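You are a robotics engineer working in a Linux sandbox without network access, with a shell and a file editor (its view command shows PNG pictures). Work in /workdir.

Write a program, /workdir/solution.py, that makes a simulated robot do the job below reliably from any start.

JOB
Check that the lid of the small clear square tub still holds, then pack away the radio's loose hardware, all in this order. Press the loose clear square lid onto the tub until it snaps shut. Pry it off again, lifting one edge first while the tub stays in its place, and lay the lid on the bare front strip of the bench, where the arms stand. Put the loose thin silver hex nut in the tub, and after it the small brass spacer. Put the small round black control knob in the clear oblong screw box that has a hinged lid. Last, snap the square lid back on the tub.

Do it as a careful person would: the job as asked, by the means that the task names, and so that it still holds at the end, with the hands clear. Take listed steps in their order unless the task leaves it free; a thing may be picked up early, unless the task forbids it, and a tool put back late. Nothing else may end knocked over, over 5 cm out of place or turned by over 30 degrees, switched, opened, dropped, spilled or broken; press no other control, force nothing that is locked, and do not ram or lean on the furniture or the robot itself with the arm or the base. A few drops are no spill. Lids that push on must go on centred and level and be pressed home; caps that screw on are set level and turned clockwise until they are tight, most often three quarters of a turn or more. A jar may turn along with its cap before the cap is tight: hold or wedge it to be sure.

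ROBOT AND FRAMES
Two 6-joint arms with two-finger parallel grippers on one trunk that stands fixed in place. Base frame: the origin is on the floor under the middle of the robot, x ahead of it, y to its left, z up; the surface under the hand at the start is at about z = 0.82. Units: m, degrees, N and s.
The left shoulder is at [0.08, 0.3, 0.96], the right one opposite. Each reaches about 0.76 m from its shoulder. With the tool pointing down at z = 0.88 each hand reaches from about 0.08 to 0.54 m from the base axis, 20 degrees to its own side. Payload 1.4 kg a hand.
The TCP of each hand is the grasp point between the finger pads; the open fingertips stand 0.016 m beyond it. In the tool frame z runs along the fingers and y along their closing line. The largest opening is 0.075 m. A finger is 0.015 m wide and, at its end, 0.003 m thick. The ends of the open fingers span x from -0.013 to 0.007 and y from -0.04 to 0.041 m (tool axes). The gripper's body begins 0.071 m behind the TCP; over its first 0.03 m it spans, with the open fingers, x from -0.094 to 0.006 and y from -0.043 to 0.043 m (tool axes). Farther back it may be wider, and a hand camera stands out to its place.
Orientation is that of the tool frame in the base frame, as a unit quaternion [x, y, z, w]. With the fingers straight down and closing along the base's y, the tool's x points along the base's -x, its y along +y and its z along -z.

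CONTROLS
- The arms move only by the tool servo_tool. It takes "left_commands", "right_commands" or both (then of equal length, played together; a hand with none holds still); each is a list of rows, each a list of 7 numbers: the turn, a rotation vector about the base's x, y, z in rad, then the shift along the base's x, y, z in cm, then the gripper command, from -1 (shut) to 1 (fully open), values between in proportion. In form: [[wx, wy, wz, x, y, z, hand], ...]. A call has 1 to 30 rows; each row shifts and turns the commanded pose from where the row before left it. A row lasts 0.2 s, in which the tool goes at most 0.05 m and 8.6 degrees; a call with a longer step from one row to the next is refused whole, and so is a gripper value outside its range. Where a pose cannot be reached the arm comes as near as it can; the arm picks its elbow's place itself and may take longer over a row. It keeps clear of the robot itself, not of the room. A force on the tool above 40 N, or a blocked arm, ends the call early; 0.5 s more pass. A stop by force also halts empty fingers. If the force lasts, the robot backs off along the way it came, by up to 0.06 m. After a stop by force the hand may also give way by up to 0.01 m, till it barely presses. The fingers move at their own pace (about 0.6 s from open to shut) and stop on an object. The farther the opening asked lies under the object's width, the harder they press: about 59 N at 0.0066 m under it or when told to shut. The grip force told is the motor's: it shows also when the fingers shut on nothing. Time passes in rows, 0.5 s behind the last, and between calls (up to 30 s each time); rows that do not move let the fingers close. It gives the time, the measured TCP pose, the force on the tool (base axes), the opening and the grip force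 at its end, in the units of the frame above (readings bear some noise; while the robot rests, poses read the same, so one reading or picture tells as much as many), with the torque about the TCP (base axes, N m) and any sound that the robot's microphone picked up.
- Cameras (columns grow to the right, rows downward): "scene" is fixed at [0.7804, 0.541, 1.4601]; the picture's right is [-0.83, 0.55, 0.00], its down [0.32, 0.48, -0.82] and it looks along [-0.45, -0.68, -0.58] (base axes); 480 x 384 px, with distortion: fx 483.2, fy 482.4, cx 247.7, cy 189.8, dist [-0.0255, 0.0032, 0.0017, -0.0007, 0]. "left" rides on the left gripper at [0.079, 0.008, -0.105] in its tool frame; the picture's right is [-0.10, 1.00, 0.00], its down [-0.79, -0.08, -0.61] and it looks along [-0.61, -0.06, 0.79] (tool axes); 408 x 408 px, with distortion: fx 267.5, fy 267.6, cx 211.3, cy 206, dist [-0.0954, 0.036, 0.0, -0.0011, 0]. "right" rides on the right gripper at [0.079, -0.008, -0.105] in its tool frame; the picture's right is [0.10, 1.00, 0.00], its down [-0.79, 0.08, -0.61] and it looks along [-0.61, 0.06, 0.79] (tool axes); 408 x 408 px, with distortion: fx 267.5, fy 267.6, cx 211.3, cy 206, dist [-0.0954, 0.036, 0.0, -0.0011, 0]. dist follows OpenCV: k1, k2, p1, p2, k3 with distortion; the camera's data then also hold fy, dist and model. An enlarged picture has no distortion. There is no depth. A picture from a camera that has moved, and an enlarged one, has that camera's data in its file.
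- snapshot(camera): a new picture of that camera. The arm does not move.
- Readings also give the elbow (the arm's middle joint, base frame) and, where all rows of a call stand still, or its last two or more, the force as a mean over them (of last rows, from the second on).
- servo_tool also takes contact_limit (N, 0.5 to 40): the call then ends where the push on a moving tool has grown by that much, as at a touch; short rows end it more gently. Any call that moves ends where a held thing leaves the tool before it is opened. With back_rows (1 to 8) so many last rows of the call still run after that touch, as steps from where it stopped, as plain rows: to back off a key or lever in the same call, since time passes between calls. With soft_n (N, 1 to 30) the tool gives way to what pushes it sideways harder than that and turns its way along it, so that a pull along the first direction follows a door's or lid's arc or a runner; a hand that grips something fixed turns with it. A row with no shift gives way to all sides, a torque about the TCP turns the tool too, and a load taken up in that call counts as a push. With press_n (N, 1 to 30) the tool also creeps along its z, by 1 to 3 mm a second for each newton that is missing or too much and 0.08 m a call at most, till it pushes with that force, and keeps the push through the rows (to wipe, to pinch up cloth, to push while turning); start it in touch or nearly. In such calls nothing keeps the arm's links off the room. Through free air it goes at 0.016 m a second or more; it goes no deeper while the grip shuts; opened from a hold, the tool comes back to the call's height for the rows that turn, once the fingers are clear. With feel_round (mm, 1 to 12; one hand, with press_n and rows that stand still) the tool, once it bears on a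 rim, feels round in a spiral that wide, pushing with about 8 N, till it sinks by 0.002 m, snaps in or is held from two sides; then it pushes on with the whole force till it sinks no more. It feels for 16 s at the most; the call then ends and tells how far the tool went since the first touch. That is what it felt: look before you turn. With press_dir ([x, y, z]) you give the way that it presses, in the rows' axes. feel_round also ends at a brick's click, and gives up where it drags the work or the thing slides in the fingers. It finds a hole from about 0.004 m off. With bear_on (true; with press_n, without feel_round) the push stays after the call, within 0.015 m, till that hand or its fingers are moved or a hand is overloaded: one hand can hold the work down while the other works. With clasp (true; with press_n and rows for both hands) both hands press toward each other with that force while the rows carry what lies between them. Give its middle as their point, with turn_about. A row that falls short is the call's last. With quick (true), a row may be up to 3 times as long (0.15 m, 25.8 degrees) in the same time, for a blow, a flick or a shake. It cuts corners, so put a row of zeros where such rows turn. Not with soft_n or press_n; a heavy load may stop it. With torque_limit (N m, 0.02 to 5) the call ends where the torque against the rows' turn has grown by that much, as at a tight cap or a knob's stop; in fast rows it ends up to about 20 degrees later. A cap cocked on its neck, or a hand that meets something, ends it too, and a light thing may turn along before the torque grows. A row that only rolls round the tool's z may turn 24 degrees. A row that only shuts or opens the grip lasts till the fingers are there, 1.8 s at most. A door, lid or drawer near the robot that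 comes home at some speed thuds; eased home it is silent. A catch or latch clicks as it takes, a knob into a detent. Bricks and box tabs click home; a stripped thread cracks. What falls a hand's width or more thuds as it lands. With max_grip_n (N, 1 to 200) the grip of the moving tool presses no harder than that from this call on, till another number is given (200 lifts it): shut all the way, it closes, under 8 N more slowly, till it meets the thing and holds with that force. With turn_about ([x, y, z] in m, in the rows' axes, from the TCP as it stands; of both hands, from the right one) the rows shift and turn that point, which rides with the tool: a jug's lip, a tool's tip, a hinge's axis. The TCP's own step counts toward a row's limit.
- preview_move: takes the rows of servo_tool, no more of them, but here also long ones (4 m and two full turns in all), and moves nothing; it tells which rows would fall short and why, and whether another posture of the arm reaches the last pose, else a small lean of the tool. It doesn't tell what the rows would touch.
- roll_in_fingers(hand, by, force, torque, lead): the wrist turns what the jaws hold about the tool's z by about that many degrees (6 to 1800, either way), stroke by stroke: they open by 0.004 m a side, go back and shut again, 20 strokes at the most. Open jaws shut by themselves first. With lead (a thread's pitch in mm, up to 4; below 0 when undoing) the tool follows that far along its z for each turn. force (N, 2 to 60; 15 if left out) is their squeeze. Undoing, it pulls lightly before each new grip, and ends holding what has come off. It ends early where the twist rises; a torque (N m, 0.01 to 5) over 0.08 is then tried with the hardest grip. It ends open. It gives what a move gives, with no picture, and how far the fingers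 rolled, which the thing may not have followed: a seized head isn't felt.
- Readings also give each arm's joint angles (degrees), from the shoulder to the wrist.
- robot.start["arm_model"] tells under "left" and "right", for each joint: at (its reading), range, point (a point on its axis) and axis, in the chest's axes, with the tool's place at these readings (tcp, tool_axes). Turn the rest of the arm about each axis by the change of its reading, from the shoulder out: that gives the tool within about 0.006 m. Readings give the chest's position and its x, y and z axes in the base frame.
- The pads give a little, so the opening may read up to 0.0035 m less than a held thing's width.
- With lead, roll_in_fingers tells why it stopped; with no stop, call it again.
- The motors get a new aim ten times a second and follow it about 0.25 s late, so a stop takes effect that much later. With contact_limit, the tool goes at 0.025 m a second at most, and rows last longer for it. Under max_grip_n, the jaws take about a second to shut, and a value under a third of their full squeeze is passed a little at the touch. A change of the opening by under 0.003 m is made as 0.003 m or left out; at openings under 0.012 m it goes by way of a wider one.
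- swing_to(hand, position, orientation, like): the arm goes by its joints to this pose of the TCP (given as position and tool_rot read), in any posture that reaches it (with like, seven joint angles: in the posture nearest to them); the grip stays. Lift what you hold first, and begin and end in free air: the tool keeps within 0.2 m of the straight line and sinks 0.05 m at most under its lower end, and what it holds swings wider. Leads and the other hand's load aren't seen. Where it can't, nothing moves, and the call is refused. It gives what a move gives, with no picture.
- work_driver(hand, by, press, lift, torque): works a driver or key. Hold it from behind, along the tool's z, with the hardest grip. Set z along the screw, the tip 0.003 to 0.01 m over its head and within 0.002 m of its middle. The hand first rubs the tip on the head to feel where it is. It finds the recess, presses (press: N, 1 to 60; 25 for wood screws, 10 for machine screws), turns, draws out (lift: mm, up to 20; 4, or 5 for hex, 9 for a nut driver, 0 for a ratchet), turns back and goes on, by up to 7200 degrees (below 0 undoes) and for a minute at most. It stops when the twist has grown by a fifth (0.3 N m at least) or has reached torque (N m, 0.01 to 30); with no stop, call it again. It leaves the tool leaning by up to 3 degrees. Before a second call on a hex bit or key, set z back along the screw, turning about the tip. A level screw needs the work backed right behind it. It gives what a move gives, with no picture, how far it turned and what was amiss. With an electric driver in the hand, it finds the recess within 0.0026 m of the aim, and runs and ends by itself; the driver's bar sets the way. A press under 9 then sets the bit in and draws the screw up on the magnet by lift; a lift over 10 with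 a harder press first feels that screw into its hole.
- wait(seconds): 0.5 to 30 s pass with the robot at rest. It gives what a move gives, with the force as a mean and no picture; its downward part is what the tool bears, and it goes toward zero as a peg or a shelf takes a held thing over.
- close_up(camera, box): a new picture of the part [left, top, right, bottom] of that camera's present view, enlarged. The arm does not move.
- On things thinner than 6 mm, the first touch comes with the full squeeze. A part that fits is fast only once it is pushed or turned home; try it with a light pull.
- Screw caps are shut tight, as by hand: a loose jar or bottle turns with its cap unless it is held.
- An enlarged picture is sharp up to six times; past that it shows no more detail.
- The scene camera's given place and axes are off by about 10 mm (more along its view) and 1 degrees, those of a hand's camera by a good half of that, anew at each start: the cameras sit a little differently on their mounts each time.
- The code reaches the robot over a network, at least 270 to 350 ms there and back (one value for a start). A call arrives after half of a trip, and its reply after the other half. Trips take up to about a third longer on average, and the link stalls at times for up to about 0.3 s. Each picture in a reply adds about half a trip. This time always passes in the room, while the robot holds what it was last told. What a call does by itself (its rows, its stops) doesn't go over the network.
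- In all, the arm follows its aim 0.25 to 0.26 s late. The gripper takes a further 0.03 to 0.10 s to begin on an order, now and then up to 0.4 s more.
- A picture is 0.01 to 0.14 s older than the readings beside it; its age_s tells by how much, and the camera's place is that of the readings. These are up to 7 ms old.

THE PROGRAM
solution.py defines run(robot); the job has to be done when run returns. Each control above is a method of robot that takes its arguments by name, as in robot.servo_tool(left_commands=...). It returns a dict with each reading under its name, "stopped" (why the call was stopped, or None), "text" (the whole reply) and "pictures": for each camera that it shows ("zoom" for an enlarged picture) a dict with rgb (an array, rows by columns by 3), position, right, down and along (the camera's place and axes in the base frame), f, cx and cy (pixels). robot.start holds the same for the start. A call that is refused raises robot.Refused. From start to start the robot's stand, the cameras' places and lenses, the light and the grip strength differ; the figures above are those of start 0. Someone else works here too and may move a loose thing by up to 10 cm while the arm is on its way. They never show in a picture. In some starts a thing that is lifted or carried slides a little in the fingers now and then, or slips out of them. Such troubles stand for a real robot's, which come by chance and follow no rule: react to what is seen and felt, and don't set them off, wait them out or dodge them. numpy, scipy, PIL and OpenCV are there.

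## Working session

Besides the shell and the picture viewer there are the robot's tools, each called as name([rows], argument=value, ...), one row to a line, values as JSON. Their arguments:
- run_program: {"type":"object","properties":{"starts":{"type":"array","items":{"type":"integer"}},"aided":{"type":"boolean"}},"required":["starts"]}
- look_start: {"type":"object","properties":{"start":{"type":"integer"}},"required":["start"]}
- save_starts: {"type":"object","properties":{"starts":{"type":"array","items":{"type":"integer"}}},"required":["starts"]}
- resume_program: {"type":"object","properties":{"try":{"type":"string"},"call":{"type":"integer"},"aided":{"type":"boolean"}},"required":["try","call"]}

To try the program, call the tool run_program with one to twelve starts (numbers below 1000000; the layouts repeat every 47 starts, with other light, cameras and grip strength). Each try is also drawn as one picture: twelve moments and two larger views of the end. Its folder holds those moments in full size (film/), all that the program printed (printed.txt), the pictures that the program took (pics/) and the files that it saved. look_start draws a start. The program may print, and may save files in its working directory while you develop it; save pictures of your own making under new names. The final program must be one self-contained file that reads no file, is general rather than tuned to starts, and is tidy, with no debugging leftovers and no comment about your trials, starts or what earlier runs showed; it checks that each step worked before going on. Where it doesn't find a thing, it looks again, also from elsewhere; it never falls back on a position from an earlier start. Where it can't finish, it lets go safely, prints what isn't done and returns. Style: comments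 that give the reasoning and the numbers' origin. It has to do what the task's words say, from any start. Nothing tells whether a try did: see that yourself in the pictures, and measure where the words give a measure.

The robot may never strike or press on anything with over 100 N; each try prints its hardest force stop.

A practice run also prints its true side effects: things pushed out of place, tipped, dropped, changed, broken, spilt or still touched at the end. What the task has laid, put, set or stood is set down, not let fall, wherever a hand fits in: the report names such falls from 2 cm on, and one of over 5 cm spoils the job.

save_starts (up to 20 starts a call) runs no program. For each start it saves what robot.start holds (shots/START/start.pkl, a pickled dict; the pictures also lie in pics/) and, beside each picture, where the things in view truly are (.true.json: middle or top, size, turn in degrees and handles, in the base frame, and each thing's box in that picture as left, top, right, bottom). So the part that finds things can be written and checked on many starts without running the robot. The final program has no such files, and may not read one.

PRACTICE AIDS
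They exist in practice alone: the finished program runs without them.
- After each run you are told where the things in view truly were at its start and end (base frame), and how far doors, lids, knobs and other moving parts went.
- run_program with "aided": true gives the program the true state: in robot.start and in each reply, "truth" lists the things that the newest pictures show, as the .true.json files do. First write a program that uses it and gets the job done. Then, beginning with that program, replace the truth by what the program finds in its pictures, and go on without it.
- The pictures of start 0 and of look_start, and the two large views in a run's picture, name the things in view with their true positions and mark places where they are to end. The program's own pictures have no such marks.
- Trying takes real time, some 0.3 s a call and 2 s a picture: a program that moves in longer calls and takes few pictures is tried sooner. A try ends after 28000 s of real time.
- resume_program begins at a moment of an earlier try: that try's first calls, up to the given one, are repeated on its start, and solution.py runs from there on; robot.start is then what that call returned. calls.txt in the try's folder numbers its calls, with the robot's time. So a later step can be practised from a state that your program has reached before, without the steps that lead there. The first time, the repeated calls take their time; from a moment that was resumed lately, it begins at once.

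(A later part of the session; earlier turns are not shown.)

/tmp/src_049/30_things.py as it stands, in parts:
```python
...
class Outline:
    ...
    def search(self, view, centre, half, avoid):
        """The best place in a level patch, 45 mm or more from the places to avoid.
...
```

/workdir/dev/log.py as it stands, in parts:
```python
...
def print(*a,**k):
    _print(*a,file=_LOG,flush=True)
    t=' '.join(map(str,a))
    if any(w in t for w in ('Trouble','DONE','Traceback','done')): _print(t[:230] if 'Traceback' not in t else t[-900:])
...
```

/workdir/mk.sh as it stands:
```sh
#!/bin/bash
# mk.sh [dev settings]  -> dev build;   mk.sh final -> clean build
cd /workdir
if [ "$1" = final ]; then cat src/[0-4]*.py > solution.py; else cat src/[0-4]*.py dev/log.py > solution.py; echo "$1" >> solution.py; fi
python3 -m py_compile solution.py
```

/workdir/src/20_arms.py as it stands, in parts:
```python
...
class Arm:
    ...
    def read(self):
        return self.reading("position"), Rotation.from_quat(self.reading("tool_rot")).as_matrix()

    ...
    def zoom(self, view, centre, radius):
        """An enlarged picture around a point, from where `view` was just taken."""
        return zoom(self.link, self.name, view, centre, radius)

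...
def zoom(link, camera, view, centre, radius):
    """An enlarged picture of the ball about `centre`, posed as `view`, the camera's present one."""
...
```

```bash
cd /workdir && cp solution.py /tmp/solution_058.py && rm -rf /tmp/src_058 && cp -r src /tmp/src_058 && cat src/20_arms.py && cat dev/log.py | head -120
```

```text
# ------------------------------------------------------------------ arms

OPEN = 0.075                 # the largest opening
TIP = 0.016                  # the fingertips stand this far beyond the TCP ...
TIP_HALF = 0.006             # ... and end in an edge that runs this far to either side along the tool's x
# How far friction keeps each joint behind its command, as the readings show it after a move.
DEAD_BAND = np.radians([0.22, 0.58, 0.4, 0.3, 0.3, 0.25])
STIFFNESS = np.array([80, 80, 80, 10, 10, 10.0])     # N m/rad: each joint's torque over its give in a push
POSE_NOISE = np.repeat([0.0005, 0.003], 3)           # what play in the joints leaves unexplained: m, rad
SHOULDER = np.eye(6)[1]
BEND = np.array([0, -0.5, 1, -0.5, 0, 0])            # bends the elbow and draws the hand straight in


def ramp(change, count):
    return np.linspace(0, change, count + 1)[1:]


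def damped_solve(jacobian, step):
    return np.linalg.solve(jacobian.T @ jacobian + 1e-6 * np.eye(6), jacobian.T @ step)


class Link:
    """The connection to the robot, with its newest readings and what it has heard."""

    def __init__(self, robot):
        self.robot, self.readings, self.heard = robot, robot.start, ""
        # What may end a step early. The last three come of a picture that shows nothing of use.
        self.troubles = Failed, robot.Refused, ValueError, IndexError, cv2.error

    def call(self, name, **arguments):
        reply = getattr(self.robot, name)(**arguments)
        if "left_position" in reply:
            self.readings = reply
        self.heard += str(reply.get("heard", "")) + " "
        return reply


class Kinematics:
    """One arm's chain as robot.start describes it. Angles are in rad."""

    def __init__(self, model, chest):
        self.used = [i for i, axis in enumerate(model["axis"]) if any(axis)]
        self.at = np.radians(model["at"])[self.used]
        self.low, self.high = np.radians(model["range"])[self.used].T
        self.axes = np.array(model["axis"])[self.used]
        self.axes /= np.linalg.norm(self.axes, axis=1, keepdims=True)
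        self.points = np.array(model["point"])[self.used] + chest
        self.tcp = np.array(model["tcp"]) + chest
        self.tool = Rotation.from_matrix(np.transpose(model["tool_axes"])).as_matrix()
        # The elbow is straight at 14 degrees; beyond, the arm would fold the other way.
        self.low[2] = np.radians(15)

    def forward(self, q):
        """The TCP, the tool's axes, and the Jacobian (rows: shift, then turn)."""
        R, t, axes, points = np.eye(3), np.zeros(3), [], []
        for axis, point, step in zip(self.axes, self.points, turn(self.axes * (q - self.at)[:, None])):
            axes.append(R @ axis)
            points.append(R @ point + t)
            R, t = R @ step, t + R @ (point - step @ point)
        tcp = R @ self.tcp + t
        return tcp, R @ self.tool, np.c_[np.cross(axes, tcp - np.array(points)), axes].T

    def inverse(self, p, R, q=None):
        """Joint angles within the limits that give this pose, or None."""
        q = self.at if q is None else q
        for _ in range(60):
            here, axes, jacobian = self.forward(q)
            miss = np.r_[p - here, turn_between(axes, R)]
            if np.abs(miss).max() < 2e-5:
                return q
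            step = damped_solve(jacobian, miss)
            q = np.clip(q + step / max(1, np.abs(step).max() / 0.3), self.low, self.high)
        return None

    def many(self, postures):
        """The TCP and the tool's axes for each row of joint angles."""
        R, t = np.eye(3), np.zeros(3)
        for axis, point, angles in zip(self.axes, self.points, (postures - self.at).T):
            step = turn(axis * angles[:, None])
            R, t = R @ step, t + (R @ (point - step @ point)[..., None])[..., 0]
        return R @ self.tcp + t, R @ self.tool


def find_fingertip(view, side):
    """Where the outline of an open finger ends, on the plane of the tips. `view` is in tool axes."""
    step = 0.0001
    grid = level_grid(np.array([0.004, side * 0.039, TIP]), 0.018, step)
    patch = view.sample(view.gray, grid)
    dark, light = np.percentile(patch, 4), np.percentile(patch[:, 200:], 60)
    _, labels, stats, _ = cv2.connectedComponentsWithStats((blur(patch, 2) < (dark + light) / 2).astype(np.uint8))
    finger = labels == 1 + np.argmax(stats[1:, cv2.CC_STAT_AREA])
    end = np.flatnonzero(finger.sum(axis=0) >= 10)[-1]
    return grid[0, 0] + np.array([end, np.nonzero(finger[:, max(end - 20, 0):end + 1])[0].mean(), 0]) * step


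class Arm:
    """One arm. All poses that go in and out are true ones over the bench map, not readings."""

    def __init__(self, name, link, bench):
        self.name, self.link, self.bench = name, link, bench
        self.side = 1 if name == "left" else -1
        self.chain = Kinematics(link.readings["arm_model"][name], np.array(link.readings["chest position"]))
        self.opening, self.load = OPEN, None
        self.wound = np.zeros(6)                     # how far the joints are wound up to push
        self.slack = np.zeros(6)                     # command minus reading of each joint
        self.errors = []                             # (regressors, true minus read pose) of each picture
        self.weights, self.rest = np.zeros(15), np.zeros(6)
        p, R = self.read()
        told_R, told_t = View(link.readings["pictures"][name]).told
        self.camera = R.T @ told_R, R.T @ (told_t - p)   # in tool axes

    # ---- readings

    def reading(self, what):
        return np.array(self.link.readings[f"{self.name}_{what}"], float)

    def read(self):
        return self.reading("position"), Rotation.from_quat(self.reading("tool_rot")).as_matrix()

    def joints(self):
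        """The joint angles; they are told to 0.1 degrees only, so the finer pose refines them."""
        told = np.radians(self.reading("joint angles"))[self.chain.used]
        p, R = self.read()
        here, axes, jacobian = self.chain.forward(told)
        return told + damped_solve(jacobian, np.r_[p - here, turn_between(axes, R)])

    def gap(self):
        return float(self.reading("finger_gap"))

    def regressors(self, q):
        """How the true pose departs from the read one for: an offset in each joint, sag in the three
        that bear weight, a shift of the whole arm, and a turn of the hand. Scaled to likely sizes."""
        p, R, jacobian = self.chain.forward(q)
        weight_torque = np.r_[-UP, np.cross(R @ [-0.044, 0, -0.12], -UP)] @ jacobian
        return np.c_[jacobian * 0.03, (jacobian * weight_torque)[:, 1:4] * 0.05,
                     np.eye(6, 3) * 0.01, np.r_[np.zeros((3, 3)), R] * 0.01]

    def error(self, q):
        return self.regressors(q) @ self.weights + self.rest

    def pose(self):
        p, R = self.read()
        error = self.error(self.joints())
        return p + error[:3], turn(error[3:]) @ R

    def pose_at(self, q):
        p, R, _ = self.chain.forward(q)
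        error = self.error(q)
        return p + error[:3], turn(error[3:]) @ R

    def posture(self, p, R):
        """The joint angles at which the tool truly has this pose, or None."""
        q = self.joints()
        for _ in range(3):
            error = self.error(q)
            q = self.chain.inverse(p - error[:3], turn(-error[3:]) @ R, q)
            if q is None:
                break
        return q

    def room(self, p, R):
        """Degrees that the joint nearest to its end has left at this pose; -1 if out of reach."""
        q = self.posture(p, R)
        return -1 if q is None else np.degrees(np.minimum(q - self.chain.low, self.chain.high - q).min())

    # ---- pictures

    def snapshot(self):
        """A picture, posed by the readings as corrected so far."""
        p, R = self.pose()
        picture = self.link.call("snapshot", camera=self.name)["pictures"][self.name]
        return View(picture, (R @ self.camera[0], p + R @ self.camera[1]))

    def look(self):
        """A picture, posed by the bench map where that can be done; the arm learns from it."""
        view = self.snapshot()
        view.located = self.bench.locate(view)
        if view.located:
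            self.learn(view, self.joints(), *self.read())
        return view

    def zoom(self, view, centre, radius):
        """An enlarged picture around a point, from where `view` was just taken."""
        return zoom(self.link, self.name, view, centre, radius)

    def learn(self, view, q, read_p, read_R):
        """Refit the error model, and make it exact at the pose of this newest picture."""
        R = view.R @ self.camera[0].T
        error = np.r_[view.t - R @ self.camera[1] - read_p, turn_between(read_R, R)]
        self.errors.append((self.regressors(q) / POSE_NOISE[:, None], error / POSE_NOISE))
        A, b = map(np.concatenate, zip(*self.errors))
        self.weights = np.linalg.solve(A.T @ A + np.eye(A.shape[1]), A.T @ b)
        self.rest = error - self.regressors(q) @ self.weights

    def calibrate_camera(self):
        """Find where the camera truly sits on the hand, from the open fingertips in its picture."""
        view = self.snapshot()
        view.R, view.t = R, t = self.camera
        close = self.zoom(view, np.array([0.004, 0, TIP]), 0.062)
        seen = (np.array([find_fingertip(close, side) for side in (-1, 1)]) - t) @ R
        # Seen from the camera's side, a finger's outline ends at this corner of its tip.
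        corners = np.array([[0.0066, side * (self.gap() / 2 + 0.0018), 0.014] for side in (-1, 1)])

        def misfit(x):
            local = (corners - t - x[3:]) @ turn(x[:3]) @ R
            return np.r_[(local[:, :2] / local[:, 2:] - seen[:, :2] / seen[:, 2:]).ravel() / 0.001,
                         x / np.repeat([0.006, 0.005], 3)]

        x = least_squares(misfit, np.zeros(6), x_scale=0.01).x
        self.camera = turn(x[:3]) @ R, t + x[3:]

    # ---- moves

    def rows(self, path):
        """The rows that take the joints' commands along a path, which counts from where they are now."""
        poses = list(zip(*self.chain.many(self.joints() + self.slack + np.r_[np.zeros((1, 6)), path])))
        grip = float(np.clip(2 * self.opening / OPEN - 1, -1, 1))
        return [[*map(float, turn_between(a[1], b[1])), *map(float, (b[0] - a[0]) * 100), grip]
                for a, b in zip(poses, poses[1:])]

    def take_up(self, ahead, share):
        """What each joint's command must gain before that joint starts to move towards `ahead`."""
        sign = np.sign(ahead) * (np.abs(ahead) > np.radians(0.05))
        return sign * np.clip(share * DEAD_BAND - sign * self.slack, 0, 3 * DEAD_BAND)

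    def winding(self, force, point, torque=0):
        """The path that adds a force, acting at a point of the work, and a torque to what the arm exerts.

        The joints are springs. A command straight into the work would push mostly sideways and bend
        the soft wrist, so each joint is wound up by just the torque that is needed of it."""
        jacobian = self.chain.forward(self.joints())[2]
        wind = np.r_[force, np.cross(point - self.pose()[0], force) + torque] @ jacobian / STIFFNESS
        wind += np.clip(self.take_up(wind, 0.6), -np.abs(wind), np.abs(wind))
        self.wound += wind
        return ramp(wind, 3)

    def unwinding(self):
        """The path that takes all pushes back."""
        wound, self.wound = self.wound, np.zeros(6)
        return ramp(-wound, 6)

    def drive(self, goal, pace=0.02, once=False):
        """Take all joints evenly to a posture; over 5 cm, the tool's way is straight to 1 mm.

        A move that ends 5 mm off is made once more, unless it is held up from below or `once` is set,
        as for one that may end in touch."""
        for _ in range(2):
            start = self.joints()
            ahead = goal - start
            tenths = np.array(self.rows(ramp(ahead, 10)))
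            count = 10 * max(np.linalg.norm(tenths[:, :3], axis=1).max() / 4,
                             np.linalg.norm(tenths[:, 3:6], axis=1).max() / 100) / pace
            play({self: np.linspace(0, ahead, int(count) + 2) + self.take_up(ahead, 1.0)})
            if once:
                return
            # The slack is only reckoned, never read. A joint that has slid freely trails its command
            # by about the dead band, which keeps the reckoning from drifting.
            slid = np.sign(ahead) * (self.joints() - start) > np.radians(0.5)
            self.slack = np.clip(self.slack, -2 * DEAD_BAND, 2 * DEAD_BAND)
            self.slack += slid * (np.sign(ahead) * DEAD_BAND - self.slack) / 2
            left = self.chain.forward(goal)[0] - self.read()[0]
            if np.linalg.norm(left) < max(0.005, -1.4 * left[2]):
                return

    def reach(self, p, R):
        goal = self.posture(p, R)
        if goal is None:
            raise Failed(f"the {self.name} arm cannot reach {np.round(p, 3)}")
        return goal

    def reach_towards(self, p, R):
        """For looking: the posture for this pose, drawn in by up to 0.1 m if the arm would be stretched."""
        inward = (self.chain.points[0] - p) * [1, 1, 0]
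        for back in np.arange(0, 0.1, 0.02):
            goal = self.posture(p + inward * back / np.linalg.norm(inward), R)
            if goal is not None and goal[2] > np.radians(30):
                return goal
        return self.reach(p + inward * 0.1 / np.linalg.norm(inward), R)

    def move(self, p, R, **options):
        self.drive(self.reach(p, R), **options)

    def raised(self, q, rise):
        """The posture that has the tool so much higher; at the end of reach, by the shoulder alone."""
        p, R, jacobian = self.chain.forward(q)
        higher = self.chain.inverse(p + UP * rise, R, q)
        return q + SHOULDER * rise / jacobian[2, 1] if higher is None else higher

    def miss(self, p, R):
        here, axes = self.pose()
        return np.r_[p - here, turn_between(axes, R)]

    def settle(self, p, R, flat=0.0005, high=0.0015, degrees=0.5, tries=12):
        """Creep up on a nearby pose until within the tolerances; tells whether it got there.

        The joints stick and slip by a few tenths of a degree, at random, so this takes small steps
        that leave alone what is good enough already, and stops at the first good reading."""
        tolerance = np.r_[flat, flat, high, np.full(3, np.radians(degrees))]
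        for _ in range(tries):
            miss = self.miss(p, R) / tolerance
            if np.abs(miss).max() < 1:
                return True
            jacobian = self.chain.forward(self.joints())[2]
            # Slack that friction does not explain means that the hand bears on something.
            if np.linalg.norm(jacobian[:3] @ (self.slack - np.clip(self.slack, -DEAD_BAND, DEAD_BAND))) > 0.012:
                break
            scaled = jacobian / tolerance[:, None]
            # Joints with much friction are spared, and steps fall 30 % short: a slip overshoots.
            ahead = 0.7 * np.linalg.solve(scaled.T @ scaled + np.diag((DEAD_BAND / 4.4e-5) ** 2), scaled.T @ miss)
            play({self: [ahead + self.take_up(ahead, 0.6)]})
        return np.abs(self.miss(p, R) / tolerance).max() < 1

    def sink(self, goal):
        """Lower the outstretched arm to a posture's height, by the shoulder, steering by the first joint.

        Out here friction holds the shoulder back by a degree, which is 12 mm at the hand, so it is only
        ever moved on. With 3 degrees of slack, the hand bears on something."""
        for _ in range(10):
            miss = self.pose_at(goal)[0] - self.pose()[0]
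            if miss[2] > -0.003 or self.slack[1] > np.radians(3):
                return
            jacobian = self.chain.forward(self.joints())[2]
            ahead = np.r_[np.linalg.lstsq(jacobian[:3, :2], miss, rcond=None)[0], np.zeros(4)]
            play({self: ramp(ahead * 0.6 + self.take_up(ahead, 0.6), 3)})

    def grip(self, opening, **options):
        self.opening = opening
        play({self: np.zeros((2, 6))}, **options)


def play(paths, **options):
    """Send the path of one arm, or of both together, and keep account of each joint's slack."""
    commands = {arm: arm.joints() + arm.slack + path[-1] for arm, path in paths.items()}
    rows = {f"{arm.name}_commands": arm.rows(path) for arm, path in paths.items()}
    link, count = next((arm.link, len(path)) for arm, path in paths.items())
    for first in range(0, count, 30):
        stopped = link.call("servo_tool", **{key: rows[key][first:first + 30] for key in rows}, **options)["stopped"]
        if stopped:                                  # the command is then set to the reading
            for arm in paths:
                arm.slack, arm.wound = np.zeros(6), np.zeros(6)
            raise Failed(stopped)
    for arm, command in commands.items():
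        arm.slack = command - arm.joints()


def zoom(link, camera, view, centre, radius):
    """An enlarged picture of the ball about `centre`, posed as `view`, the camera's present one."""
    height, width = view.gray.shape
    u, v = view.project(centre)
    half = np.clip(view.K[0, 0] * radius / ((centre - view.t) @ view.R[:, 2]), height / 12, height / 2 - 1)
    wide = half * width / height
    u, v = np.clip(u, wide, width - 1 - wide), np.clip(v, half, height - 1 - half)
    box = [int(u - wide), int(v - half), int(u + wide), int(v + half)]
    return View(link.call("close_up", camera=camera, box=box)["pictures"]["zoom"], (view.R, view.t), centre)


# ================= dev harness
import pickle, time, traceback, os
np.set_printoptions(precision=1, suppress=True, linewidth=200)
_print=print; _LOG=open('log.txt','w')
def print(*a,**k):
    _print(*a,file=_LOG,flush=True)
    t=' '.join(map(str,a))
    if any(w in t for w in ('Trouble','DONE','Traceback','done')): _print(t[:230] if 'Traceback' not in t else t[-900:])
REC=[]; TRUTH={}; T0=time.time(); LINK=[None]
NAMES={'tub':'clear nut tub','shut tub':'clear tub lid','lid':'clear tub lid','nut':'thin hex nut','spacer':'brass spacer','knob':'spare control knob','screw box':'clear screw box'}
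def now(): l=LINK[0]; return f"#{l.count} {l.readings['time_s']:.0f}s"
def rec(tag,view,**k):
    REC.append(dict(tag=f"{LINK[0].count}{tag}",rgb=view.rgb.astype(np.uint8),K=view.K,dist=view.dist,R=view.R.copy(),t=view.t.copy(),told=view.told,truth=dict(TRUTH),**k))
def tr(name):
    t=TRUTH.get(NAMES[name]); return f"[true {np.array(t['centre'])*1e3} y{t.get('yaw')} t{t.get('tilt')} z{t.get('foot_top_z')}]" if t else ''
_call=Link.call
def call(s,name,**k):
    r=_call(s,name,**k); s.count=getattr(s,'count',0)+1
    for t in r.get('truth') or []: TRUTH[t['name']]=t
    if r.get('heard'): print('  ',now(),'HEARD',r['heard'])
    if r.get('stopped'): print('  ',now(),'STOPPED',r['stopped'])
    for line in r.get('text','').split('\n'):
        if any(w in line.lower() for w in ('short','reach','slid','left the')): print('   text:',line[:200])
    return r
Link.call=call; Link.count=0
def wrap(cls,name,before=None,after=None):
    f=getattr(cls,name) if cls else globals()[name]
    def g(*a,**k):
        if before: before(*a,**k)
        r=f(*a,**k)
        if after: after(r,*a,**k)
        return r
    g.__name__=name
    if cls: setattr(cls,name,g)
    else: globals()[name]=g
def rel(a,p,R):
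    m=-a.miss(p,R); return f"{m[:3]*1e3} {np.degrees(m[3:])}"
def pose(a):
    p,R=a.pose(); return f"{a.name[0]} {p*1e3} h{heading(np.cross(R[:,1],UP)):.0f} l{np.degrees(np.arccos(-R[2,2])):.0f} tip{(p[2]+min((R@[s*TIP_HALF,0,TIP])[2] for s in(-1,1))-BENCH)*1e3:.1f}"
def a_look(v,a): rec('look'+a.name[0],v); (not v.located) and print('  ',now(),'NOT LOCATED',pose(a))
wrap(Arm,'look',after=a_look)
wrap(None,'zoom',after=lambda v,link,cam,*a:rec('zoom'+cam[0],v))
wrap(Arm,'snapshot')
wrap(Thing,'accept',after=lambda ok,t,s:print('  ',now(),'see',t.name,'ok' if ok else 'NO',f"{s.score:.2f} {s.centre*1e3} y{s.yaw:.1f} rise{s.rise[2]*1e3:.1f}",tr(t.name)))
wrap(Arm,'settle',after=lambda ok,a,p,R,**k:print('  ',now(),'settle',a.name[0],bool(ok),rel(a,p,R)))
wrap(Arm,'grip',after=lambda r,a,o,**k:o<.07 and print('  ',now(),f'grip {o*1e3:.0f} gap {a.gap()*1e3:.1f}',pose(a),'F',a.reading('wrist_force')))
def peek(*names):
    if TRUTH and JOB[0].scene: JOB[0].scene_view(JOB[0].tub.foot,.08); return ' '.join(tr(n) for n in names)
    return ''
wrap(Job,'travel',after=lambda r,j,a,q,**k:k.get('alone',True) and print('  ',now(),'at',pose(a),'miss',rel(a,*a.pose_at(q))))
wrap(Job,'choose_grip',after=lambda r,j,t,*a:print('  ',now(),'grip plan',t.name,r[0].name,r[1:]))
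wrap(Job,'find',before=lambda j,t:print('  ',now(),'FIND',t.name))
wrap(Job,'measure_lid',before=lambda j,a:setattr(a,'_l',a.load),after=lambda r,j,a:print('  ',now(),'lid in hand moved' if r else 'LID FIT FAILED',(a.load.foot-a._l.foot)*1e3,np.degrees(turn_between(a._l.axes,a.load.axes)),'est',(a.pose()[0]+a.pose()[1]@a.load.foot)*1e3,tr('lid')))
wrap(BenchMap,'rescale',before=lambda b,f,p:print('   rescale %.4f'%f,len(b.frames)))
wrap(None,'plan_drop',after=lambda r,a,k,*x:print('  ',now(),'drop plan',a.name,k*1e3,r[0] is not None and ('fall %.0f'%(r[1]*1e3),(a.pose_at(r[0])[0]+a.pose_at(r[0])[1]@k)*1e3,np.degrees(r[0]))))
def b_release(j,a,o):
    if a.load and TRUTH and PEEK:
        p,R=a.pose(); c=p+R@(a.load.foot+a.load.axes[:,2]*a.load.thing.size[2]/2); j.scene_view(c,.08); print('  ',now(),'release',a.load.thing.name,'est',c*1e3,tr(a.load.thing.name))
wrap(Job,'release',before=b_release)
class _P(pickle.Pickler):
    def persistent_id(s,o):
        if o is s.robot: return 'robot'
        if isinstance(o,dict) and 'pictures' in o: return 'readings'
        n=getattr(o,'__name__',None)
        if callable(o) and n and globals().get(n) is o and getattr(o,'__module__','')==Link.__module__: return 'c:'+n
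class _U(pickle.Unpickler):
    def persistent_load(s,k): return s.robot if k=='robot' else s.robot.start if k=='readings' else globals()[k[2:]]
View.__getstate__=lambda s:{k:(np.zeros(v.shape,np.uint8) if k=='gray' else v) for k,v in s.__dict__.items() if k!='rgb'}
JOB=[None]; SKIP=(); HEARD=''; PEEK=True; RESUME=None; STOP=99
def run(robot):
    first=0
    if RESUME:
        u=_U(open(RESUME,'rb')); u.robot=robot; job,first=u.load(); [setattr(a,'slack',np.clip(a.slack,-2*DEAD_BAND,2*DEAD_BAND)) for a in job.arms]; job.link.heard+=HEARD; TRUTH.update({t['name']:t for t in robot.start.get('truth') or []})
    else: job=Job(Link(robot))
    LINK[0]=job.link; JOB[0]=job; left=[]
    try:
        steps=job.steps()
        for i in range(first,min(STOP,len(steps))):
            if i in SKIP: continue
            print(now(),'=== STEP',i,steps[i][0],'real %.0f'%(time.time()-T0))
            if i:
                with open(f's{i}.ck','wb') as f: p=_P(f,4); p.robot=robot; p.dump((job,i))
            if not job.attempt(*steps[i]): left=steps[i:]; break
            if i==0: print('   front',job.front)
        job.come_to_rest()
        print(now(),'NOT DONE' if left else 'ALL DONE','real %.0f'%(time.time()-T0))
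    except Exception: print(traceback.format_exc())
    finally:
        for r in REC: r['rgb']=cv2.imencode('.png',r['rgb'])[1]
        pickle.dump(dict(rec=REC,fr=FR),open('rec.pkl','wb'))
MOVES=False; FR=[]
def b_play(m,**k):
    for a in m: a._w=getattr(a,'_w0',np.zeros(6))
def a_play(r,m,**k):
    if any(a.wound.any() or a._w.any() for a in m):
        print('  ',now(),'push',' | '.join(f"{pose(a)} F{a.reading('wrist_force')} T{a.reading('wrist_torque')*10} g{a.gap()*1e3:.1f}" for a in m), peek('tub','lid') if PEEK and not any(a.wound.any() for a in m) else '')
    for a in m: a._w0=a.wound.copy()
wrap(None,'play',before=b_play,after=a_play)
def b_move(a,q,**k): a._m=(a.pose()[0],LINK[0].count)
def a_move(r,a,q,**k):
    p,R=a.pose_at(q); m=-a.miss(p,R)[:3]*1e3; n=LINK[0].count-a._m[1]
    if MOVES or (n>1 or np.abs(m).max()>5) and not k.get('once'): print('  ',now(),'move',a.name[0],n,(p-a._m[0])*1e3,'miss',m,'F',a.reading('wrist_force'),*(('q',np.degrees(a.joints()),'told',a.reading('joint angles')) if MOVES>1 else ()))
wrap(Arm,'drive',before=b_move,after=a_move)
wrap(Arm,'sink',after=lambda r,a,q:print('  ',now(),'sink',rel(a,*a.pose_at(q)),'q',np.degrees(a.joints()),'slack',np.degrees(a.slack)))
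wrap(Job,'seen_in_tub',after=lambda r,j,a,p,l:print('  ',now(),'in tub',p.name,r,f"{p.seen.score:.2f}",p.foot*1e3,tr(p.name)))
wrap(Job,'swing_angle',after=lambda r,j,a,*k:a.load and print('  ',now(),'swing',r))
```

View /workdir/runs/058_start507/film.png

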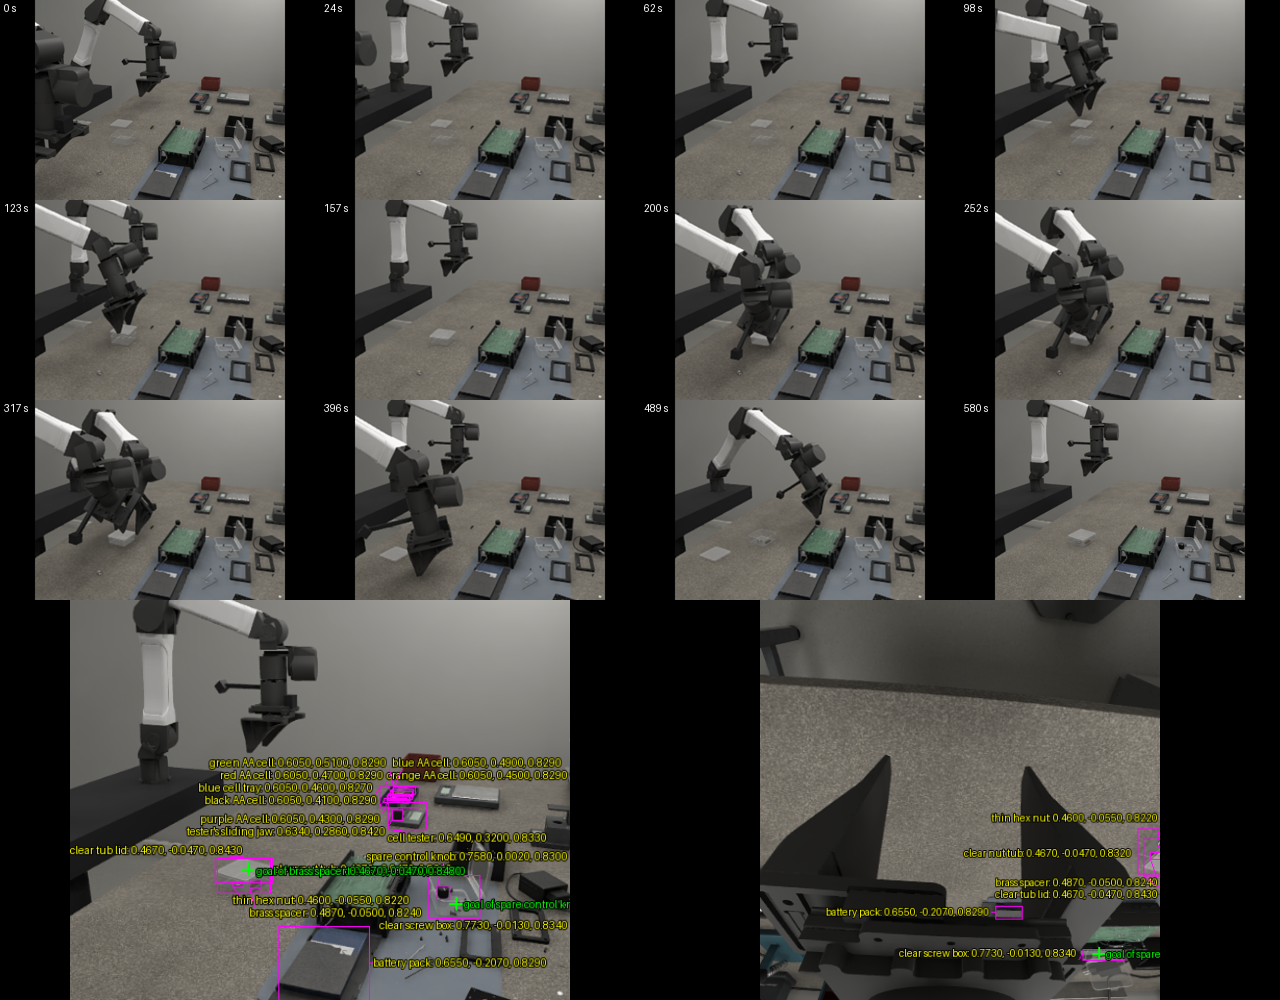

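```bash
cd /workdir && ./mk.sh "STOP=3" && sed -n '88,200p' runs/058_start507/calls.txt | awk '{printf "%s:%s%s ", $1,$2,substr($4,1,2)}'
```

```text
88:156.5se 89:160.9se 90:161.2sn 91:162.0cl 92:164.2se 93:164.5sn 94:168.8se 95:169.1sn 96:169.8cl 97:172.5se 98:172.8sn 99:174.8se 100:176.6se 101:177.6se 102:179.0se 103:180.8se 104:182.7se 105:188.7se 106:190.1se 107:191.5se 108:192.9se 109:194.3se 110:195.7se 111:197.1se 112:198.5se 113:199.9se 114:201.8se 115:203.3se 116:205.3se 117:206.8se 118:208.8se 119:210.2se 120:211.7se 121:215.8se 122:217.0se 123:218.6se 124:219.8se 125:223.6se 126:224.8se 127:229.5se 128:229.8sn 129:230.8cl 130:233.0se 131:233.3sn 132:237.7se 133:238.0sn 134:239.0cl 135:241.4se 136:241.8sn 137:243.8se 138:245.6se 139:246.6se 140:247.6se 141:248.6se 142:250.0se 143:251.8se 144:252.8se 145:254.7se 146:260.6se 147:262.0se 148:263.4se 149:264.8se 150:266.2se 151:267.6se 152:269.0se 153:270.5se 154:271.9se 155:273.4se 156:275.4se 157:276.8se 158:278.2se 159:279.4se 160:283.8se 161:285.0se 162:286.6se 163:287.8se 164:291.5se 165:292.8se 166:297.5se 167:297.8sn 168:298.5cl 169:300.8se 170:301.1sn 171:305.3se 172:305.6sn 173:306.6cl 174:309.0se 175:309.3sn 176:311.5se 177:313.3se 178:314.3se 179:315.3se 180:316.3se 181:317.3se 182:318.2se 183:319.6se 184:321.5se 185:322.9se 186:328.8se 187:330.2se 188:331.6se 189:333.0se 190:334.4se 191:335.8se 192:337.2se 193:339.1se 194:341.1se 195:342.5se 196:344.5se 197:346.5se 198:348.3se 199:351.9se 200:353.9se 
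```

run_program(starts=[507], aided=true)

```text
start 507: the program ran to its end; ended at 201 s after 113 calls; force stops 0; side effects: none; picture: runs/059_start507/film.png
truly, at the start (base frame, m): clear nut tub middle [0.47, -0.04, 0.832], turned -90.0 degrees; thin hex nut middle [0.495, -0.22, 0.821], turned -90.0 degrees; brass spacer middle [0.515, 0.08, 0.823], turned -90.0 degrees; spare control knob middle [0.59, 0.14, 0.827], turned -90.0 degrees; clear screw box middle [0.773, -0.014, 0.834], turned -72.0 degrees; clear tub lid middle [0.4, 0.08, 0.822], turned -90.0 degrees; black AA cell middle [0.605, 0.41, 0.829], turned 2.0 degrees; tester's sliding jaw middle [0.634, 0.286, 0.842], slid to -0.0 (shut 0.0, open 0.006); purple AA cell middle [0.605, 0.43, 0.829], turned 0.0 degrees; cell tester middle [0.649, 0.32, 0.833], turned -90.0 degrees; orange AA cell middle [0.605, 0.45, 0.829], turned -2.0 degrees; blue cell tray middle [0.605, 0.46, 0.827], turned -90.0 degrees; red AA cell middle [0.605, 0.47, 0.829], turned 2.0 degrees; battery pack middle [0.655, -0.207, 0.829], turned -89.0 degrees; back cover middle [0.66, -0.216, 0.824], turned -89.0 degrees; blue AA cell middle [0.605, 0.49, 0.829], turned 0.0 degrees
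truly, at the end (base frame, m): clear nut tub middle [0.47, -0.042, 0.832], turned -91.0 degrees; thin hex nut middle [0.495, -0.22, 0.821], turned -90.0 degrees; brass spacer middle [0.515, 0.08, 0.823], turned -90.0 degrees; spare control knob middle [0.59, 0.14, 0.827], turned -90.0 degrees; clear screw box middle [0.773, -0.014, 0.834], turned -72.0 degrees; clear tub lid middle [0.384, -0.159, 0.822], turned -92.0 degrees; black AA cell middle [0.605, 0.41, 0.829], turned 2.0 degrees; purple AA cell middle [0.605, 0.43, 0.829], turned 0.0 degrees; orange AA cell middle [0.605, 0.45, 0.829], turned -2.0 degrees; blue cell tray middle [0.605, 0.46, 0.827], turned -90.0 degrees; red AA cell middle [0.605, 0.47, 0.829], turned 2.0 degrees; blue AA cell middle [0.605, 0.49, 0.829], turned 0.0 degrees; tester's sliding jaw middle [0.634, 0.286, 0.842], slid to -0.0 (shut 0.0, open 0.006); green AA cell middle [0.605, 0.51, 0.829], turned -2.0 degrees; cell tester middle [0.649, 0.32, 0.833], turned -90.0 degrees; battery pack middle [0.655, -0.207, 0.829], turned -89.0 degrees
truly, parts that move: tester's sliding jaw slides from 0 (shut) to 6 (open) mm: -0 at the start, -0 to -0 on the way, -0 at the end; clear screw box lid turns from 0 (shut) to 175 (open) degrees: 95 at the start, 95 to 95 on the way, 95 at the end
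#113 201s ALL DONE real 355
```

```bash
cd /workdir && d=$(ls -d runs/*_start507 | tail -1); echo $d; sed -n '/STEP 2/,$p' $d/log.txt | cut -c1-260; grep -m3 -E "rescale|see tub|see lid" $d/log.txt
```

```text
runs/059_start507
#77 135s === STEP 2 pry the lid off and lay it on the front strip real 245
   #79 145s at l [469.4 -10.4 911.6] h-91 l25 tip74.6 miss [ 1.9 -0.5  2.6] [-0.2 -0.5 -0.3]
   #81 145s see shut tub ok 0.92 [467.8 -42.5 845.2] y-0.5 rise0.0 [true [467. -42. 843.] y-91.0 t0 z[0.841, 0.845]]
   #86 153s see shut tub ok 0.92 [467.3 -43.6 845.2] y-0.6 rise-0.4 [true [467. -42. 843.] y-91.0 t0 z[0.841, 0.845]]
   #90 161s settle l True [ 0.2 -0.9 -0.2] [ 0.  -0.1 -0.3]
   #92 164s settle r True [-0.1 -1.  -0.6] [0.1 0.2 0. ]
   #93 166s grip 0 gap 62.1 l [468.6 -15.5 853.7] h-90 l45 tip18.1 F [-2.7  1.7  1.4]
   #94 168s HEARD pop
   #94 168s grip 0 gap 61.6 r [468.2 -66.5 844.3] h89 l47 tip9.3 F [ 5.6 -0.1  3.7]
   #95 169s push r [467.7 -66.6 844.2] h89 l47 tip9.2 F[-2.  -0.9  1.6] T[-0.4 -1.4  0.4] g61.6 | l [470.2 -15.2 854. ] h-91 l45 tip18.4 F[-5.1  2.5  0.5] T[-0.3  1.4 -0.7] g62.1 
   #95 169s swing 18
   #96 172s push r [469.1 -66.3 844.7] h90 l47 tip9.6 F[-3.5 -1.3  2.1] T[-0.3 -1.9  0. ] g61.3 | l [465.2 -13.7 858.9] h-89 l47 tip23.9 F[ 4.7 -0.2  0. ] T[-0.2  3.1  0.8] g62.1 [true [469. -40. 832.] y-92.0 t1 z[0.82, 0.845]] [true [470. -40. 849.] y-90.0 t1
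   #104 186s at l [ 386.4 -131.6  850.6] h-91 l44 tip15.0 miss [ 1.2  0.2 -1. ] [0.2 0.4 0.1]
   #107 189s release lid est [ 381.2 -158.8  824.6] [true [ 384. -159.  826.] y-92.0 t3 z[0.822, 0.831]]
   #109 192s FIND lid
   #110 192s see lid ok 0.95 [ 385.4 -161.3  824.5] y88.6 rise1.3 [true [ 384. -159.  822.] y-92.0 t0 z[0.82, 0.824]]
#113 201s ALL DONE real 355
   rescale 0.9978 12
   #38 57s see tub ok 0.98 [470.4 -41.3 844. ] y0.3 rise0.1 [true [470. -40. 832.] y-90.0 t0 z[0.82, 0.844]]
   #38 57s see lid ok 1.00 [400.   78.6 824.5] y0.1 rise-0.6 [true [400.  80. 822.] y-90.0 t0 z[0.82, 0.824]]
```

```bash
cd /workdir && cat > solution.py <<'EOF'
import numpy as np
def show(r,tag):
    print(tag,'t',r['time_s'])
    for h in('left','right'):
        print('  ',h,r[h+'_position'],r[h+'_tool_rot'],'gap',r[h+'_finger_gap'],'grip',r[h+'_grip_force'],'F',r[h+'_wrist_force'],'T',r[h+'_wrist_torque'])
def truth(r):
    for t in r.get('truth') or []:
        if t['name'] in('clear nut tub','clear tub lid'): print('    ',{k:v for k,v in t.items() if k not in('box',)})
def run(robot):
    r=robot.wait(seconds=0.5); show(r,'start')
    r=robot.close_up(camera='scene',box=[108,230,208,310]); truth(r)
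    for c in('left','right'):
        robot.close_up(camera=c,box=[94,80,324,310])
EOF
sed -n '103,107p;114,117p' runs/058_start507/calls.txt; head -2 runs/058_start507/calls.txt
```

```text
103 180.8 s servo_tool
104 182.7 s servo_tool
105 188.7 s servo_tool
106 190.1 s servo_tool
107 191.5 s servo_tool
114 201.8 s servo_tool
115 203.3 s servo_tool
116 205.3 s servo_tool
117 206.8 s servo_tool
1 1.1 s servo_tool
2 2.7 s servo_tool
```

resume_program(try="runs/058_start507", call=105, aided=true)

```text
start 507: the program ran to its end; ended at 191 s after 4 calls; force stops 0; side effects: nut tub is still touched; tub lid is still touched; picture: runs/060_start507/film.png
truly, at the start (base frame, m): clear nut tub middle [0.47, -0.04, 0.832], turned -90.0 degrees; thin hex nut middle [0.495, -0.22, 0.821], turned -90.0 degrees; brass spacer middle [0.515, 0.08, 0.823], turned -90.0 degrees; spare control knob middle [0.59, 0.14, 0.827], turned -90.0 degrees; clear screw box middle [0.773, -0.014, 0.834], turned -72.0 degrees; clear tub lid middle [0.4, 0.08, 0.822], turned -90.0 degrees; black AA cell middle [0.605, 0.41, 0.829], turned 2.0 degrees; tester's sliding jaw middle [0.634, 0.286, 0.842], slid to -0.0 (shut 0.0, open 0.006); purple AA cell middle [0.605, 0.43, 0.829], turned 0.0 degrees; cell tester middle [0.649, 0.32, 0.833], turned -90.0 degrees; orange AA cell middle [0.605, 0.45, 0.829], turned -2.0 degrees; blue cell tray middle [0.605, 0.46, 0.827], turned -90.0 degrees; red AA cell middle [0.605, 0.47, 0.829], turned 2.0 degrees; battery pack middle [0.655, -0.207, 0.829], turned -89.0 degrees; back cover middle [0.66, -0.216, 0.824], turned -89.0 degrees; blue AA cell middle [0.605, 0.49, 0.829], turned 0.0 degrees
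truly, at the end (base frame, m): clear nut tub middle [0.47, -0.042, 0.832], turned -89.0 degrees; thin hex nut middle [0.495, -0.22, 0.821], turned -90.0 degrees; brass spacer middle [0.515, 0.08, 0.823], turned -90.0 degrees; spare control knob middle [0.59, 0.14, 0.827], turned -90.0 degrees; clear screw box middle [0.773, -0.014, 0.834], turned -72.0 degrees; clear tub lid middle [0.47, -0.042, 0.843], turned -89.0 degrees; white battery wire middle [0.632, -0.134, 0.842]; black battery wire middle [0.634, -0.134, 0.843]; open radio middle [0.66, -0.044, 0.845], turned -90.0 degrees; battery pack middle [0.655, -0.207, 0.829], turned -89.0 degrees; back cover middle [0.66, -0.216, 0.824], turned -89.0 degrees; silicone work mat middle [0.718, -0.108, 0.822], turned -87.0 degrees; silver hex key middle [0.753, -0.157, 0.822], turned 71.0 degrees; dark hex key middle [0.754, -0.18, 0.822], turned -122.0 degrees; tester's sliding jaw middle [0.634, 0.286, 0.842], slid to -0.0 (shut 0.0, open 0.006); clear screw box lid middle [0.809, -0.002, 0.876], turned to 95.0 degrees (shut 0.0, open 175.0)
truly, parts that move: tester's sliding jaw slides from 0 (shut) to 6 (open) mm: -0 at the start, -0 to -0 on the way, -0 at the end; clear screw box lid turns from 0 (shut) to 175 (open) degrees: 95 at the start, 95 to 95 on the way, 95 at the end
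start t 190.0
   left [0.4691, -0.0081, 0.8533] [0.628, 0.677, -0.277, 0.265] gap 0.0621 grip 52.5 F [-2.7, 2.3, 0.0] T [-0.03, -0.08, -0.11]
   right [0.4729, -0.0633, 0.8449] [-0.636, 0.665, 0.339, 0.198] gap 0.0635 grip 30.7 F [0.8, -0.2, 2.9] T [0.07, 0.01, 0.07]
     {'name': 'clear nut tub', 'centre': [0.47, -0.042, 0.832], 'size': [0.06, 0.06, 0.024], 'yaw': -89.0, 'tilt': 0, 'foot_top_z': [0.82, 0.844]}
     {'name': 'clear tub lid', 'centre': [0.47, -0.042, 0.843], 'size': [0.063, 0.063, 0.005], 'yaw': -89.0, 'tilt': 0, 'foot_top_z': [0.841, 0.845]}
```

```bash
cd /workdir && python3 - <<'EOF'
import glob,re,cv2,numpy as np
fs=sorted(glob.glob('runs/060_start507/pics/*zoom.png')); print(fs)
cv2.imwrite('/tmp/p.png',np.hstack([cv2.resize(i,(int(i.shape[1]*500/i.shape[0]),500)) for i in map(cv2.imread,fs)]))
for f in sorted(glob.glob('runs/0[3-5]*/log.txt')):
    L=open(f).read().split('\n'); out=[]; i=0
    try: i=next(k for k,l in enumerate(L) if 'STEP 2' in l)
    except StopIteration: continue
    j=next((k for k,l in enumerate(L) if 'STEP 3' in l),len(L))
    s=''
    for l in L[i:j]:
        m=re.search(r'grip 0 gap ([\d.]+) (\w) .*tip([-\d.]+)',l)
        if m: s+=' %s%s/t%s'%(m[2],m[1],m[3])
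        elif 'HEARD pop' in l: s+=' POP'
        elif 'push' in l and 'POP' not in s: s+='.'
        elif 'Trouble' in l: s+=' TROUBLE'
    print(f[5:-8].ljust(18),s[:120])
EOF
```

```text
['runs/060_start507/pics/130_zoom.png', 'runs/060_start507/pics/131_zoom.png', 'runs/060_start507/pics/132_zoom.png']
033_start10         l62.2/t18.0 r63.6/t9.5....... POP
033_start13         l62.2/t19.4 r63.6/t10.4..... POP
033_start15         l62.1/t18.4 r63.6/t9.8....... POP
033_start17         l61.9/t16.9 r63.7/t10.0....... POP
033_start18         l62.3/t17.4 r63.4/t9.5...... POP
033_start19         l62.1/t19.1 r64.0/t9.3....... POP
036_start13         l62.2/t18.3 r63.2/t10.8...... POP
036_start20         l62.2/t18.0 r63.6/t10.2....... POP
036_start21         l62.0/t19.6 r63.9/t9.0...... POP
036_start22         l62.1/t18.2 r63.9/t10.3...... POP
036_start23         l62.2/t19.0 r62.7/t11.6.... POP
036_start29         l62.1/t17.8 r63.7/t9.6....... POP
037_start26         l62.1/t19.1 r63.7/t9.7...... POP l0.0/t49.0 TROUBLE TROUBLE TROUBLE TROUBLE
037_start27         l62.1/t18.5 r63.2/t10.0...... POP l0.0/t57.3 TROUBLE TROUBLE TROUBLE TROUBLE
037_start28         l62.1/t19.0 r63.7/t9.2....... POP
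038_start25         l62.3/t18.3 r63.7/t9.9....... POP
038_start26         l62.1/t17.2 r63.6/t9.2...... POP l0.0/t49.8 TROUBLE r62.1/t-0.8
038_start27         l62.1/t17.3 r63.7/t9.3...... POP l0.0/t50.2 TROUBLE l62.1/t16.4 TROUBLE l62.1/t-0.3 TROUBLE l62.1/t-0.2
039_start26         l62.1/t18.5 r63.8/t9.5....... POP
039_start28         l62.1/t20.0 r63.7/t10.1..... POP
039_start32         l62.1/t19.8 r63.7/t10.5...... POP l0.0/t53.9 TROUBLE r62.2/t8.1
039_start34         l62.2/t17.6 r63.8/t9.4...... POP l0.0/t52.6 TROUBLE r62.2/t7.9
045_start577215     l62.1/t17.0 r63.8/t9.6....... POP TROUBLE r54.3/t-0.6 TROUBLE r54.1/t-0.7 TROUBLE r16.6/t2.1 TROUBLE
048_start13         l62.2/t17.8 r63.2/t11.1...... POP
048_start23         l62.1/t19.1 r63.4/t10.0...... POP
048_start315        l62.1/t18.3 r63.7/t10.2...... POP
048_start577215     l62.1/t17.6 r63.4/t11.1....... POP
059_start507        l62.1/t18.1 POP r61.6/t9.3
```

View /tmp/p.png

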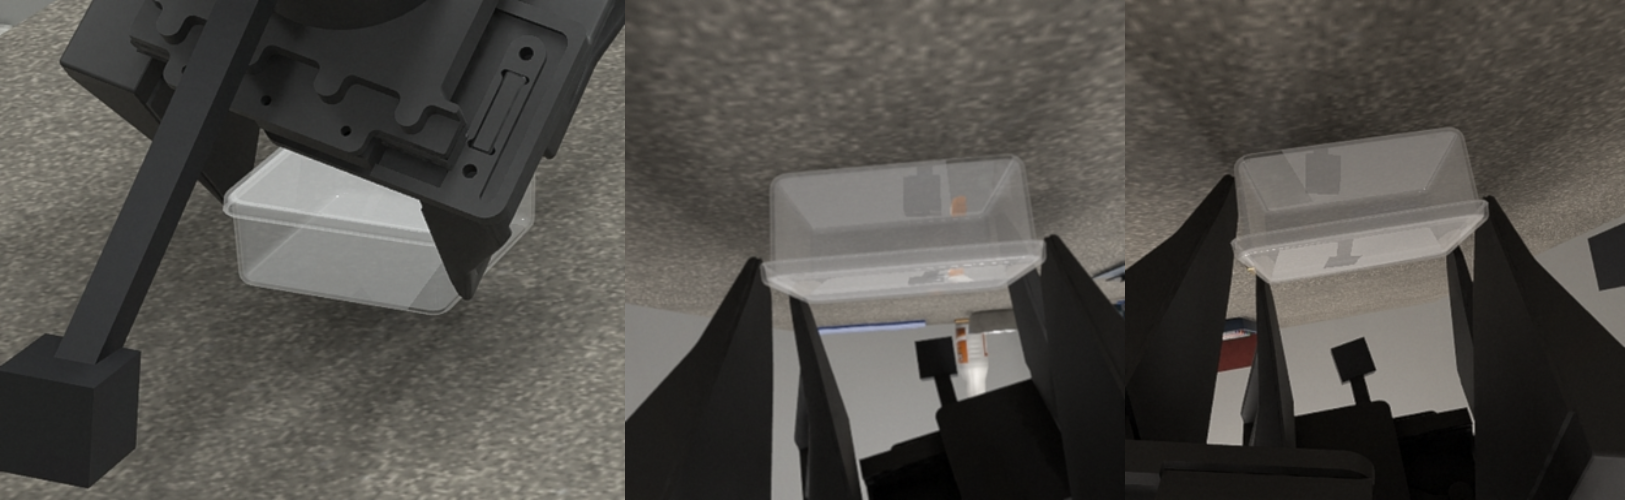

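resume_program(try="runs/058_start507", call=115, aided=true)

```text
start 507: the program ran to its end; ended at 206 s after 4 calls; force stops 0; side effects: nut tub is still touched; tub lid is still touched; picture: runs/061_start507/film.png
truly, at the start (base frame, m): clear nut tub middle [0.47, -0.04, 0.832], turned -90.0 degrees; thin hex nut middle [0.495, -0.22, 0.821], turned -90.0 degrees; brass spacer middle [0.515, 0.08, 0.823], turned -90.0 degrees; spare control knob middle [0.59, 0.14, 0.827], turned -90.0 degrees; clear screw box middle [0.773, -0.014, 0.834], turned -72.0 degrees; clear tub lid middle [0.4, 0.08, 0.822], turned -90.0 degrees; black AA cell middle [0.605, 0.41, 0.829], turned 2.0 degrees; tester's sliding jaw middle [0.634, 0.286, 0.842], slid to -0.0 (shut 0.0, open 0.006); purple AA cell middle [0.605, 0.43, 0.829], turned 0.0 degrees; cell tester middle [0.649, 0.32, 0.833], turned -90.0 degrees; orange AA cell middle [0.605, 0.45, 0.829], turned -2.0 degrees; blue cell tray middle [0.605, 0.46, 0.827], turned -90.0 degrees; red AA cell middle [0.605, 0.47, 0.829], turned 2.0 degrees; battery pack middle [0.655, -0.207, 0.829], turned -89.0 degrees; back cover middle [0.66, -0.216, 0.824], turned -89.0 degrees; blue AA cell middle [0.605, 0.49, 0.829], turned 0.0 degrees
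truly, at the end (base frame, m): clear nut tub middle [0.471, -0.042, 0.833], turned -90.0 degrees; thin hex nut middle [0.495, -0.22, 0.821], turned -90.0 degrees; brass spacer middle [0.515, 0.08, 0.823], turned -90.0 degrees; spare control knob middle [0.59, 0.14, 0.827], turned -90.0 degrees; clear screw box middle [0.773, -0.014, 0.834], turned -72.0 degrees; clear tub lid middle [0.471, -0.043, 0.844], turned -89.0 degrees; white battery wire middle [0.632, -0.134, 0.842]; black battery wire middle [0.634, -0.134, 0.843]; open radio middle [0.66, -0.044, 0.845], turned -90.0 degrees; battery pack middle [0.655, -0.207, 0.829], turned -89.0 degrees; back cover middle [0.66, -0.216, 0.824], turned -89.0 degrees; silicone work mat middle [0.718, -0.108, 0.822], turned -87.0 degrees; silver hex key middle [0.753, -0.157, 0.822], turned 71.0 degrees; dark hex key middle [0.754, -0.18, 0.822], turned -122.0 degrees; tester's sliding jaw middle [0.634, 0.286, 0.842], slid to -0.0 (shut 0.0, open 0.006); clear screw box lid middle [0.809, -0.002, 0.876], turned to 95.0 degrees (shut 0.0, open 175.0)
truly, parts that move: tester's sliding jaw slides from 0 (shut) to 6 (open) mm: -0 at the start, -0 to -0 on the way, -0 at the end; clear screw box lid turns from 0 (shut) to 175 (open) degrees: 95 at the start, 95 to 95 on the way, 95 at the end
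start t 204.6
   left [0.4709, -0.0092, 0.8566] [0.633, 0.667, -0.28, 0.275] gap 0.0621 grip 52.0 F [4.4, -1.5, -3.6] T [0.16, 0.43, 0.0]
   right [0.4729, -0.0643, 0.8453] [-0.634, 0.665, 0.342, 0.197] gap 0.0632 grip 29.2 F [1.0, -0.1, 4.3] T [0.07, -0.4, 0.04]
     {'name': 'clear nut tub', 'centre': [0.471, -0.042, 0.833], 'size': [0.06, 0.06, 0.024], 'yaw': -90.0, 'tilt': 2, 'foot_top_z': [0.82, 0.847]}
     {'name': 'clear tub lid', 'centre': [0.471, -0.043, 0.844], 'size': [0.063, 0.063, 0.005], 'yaw': -89.0, 'tilt': 2, 'foot_top_z': [0.84, 0.848]}
```

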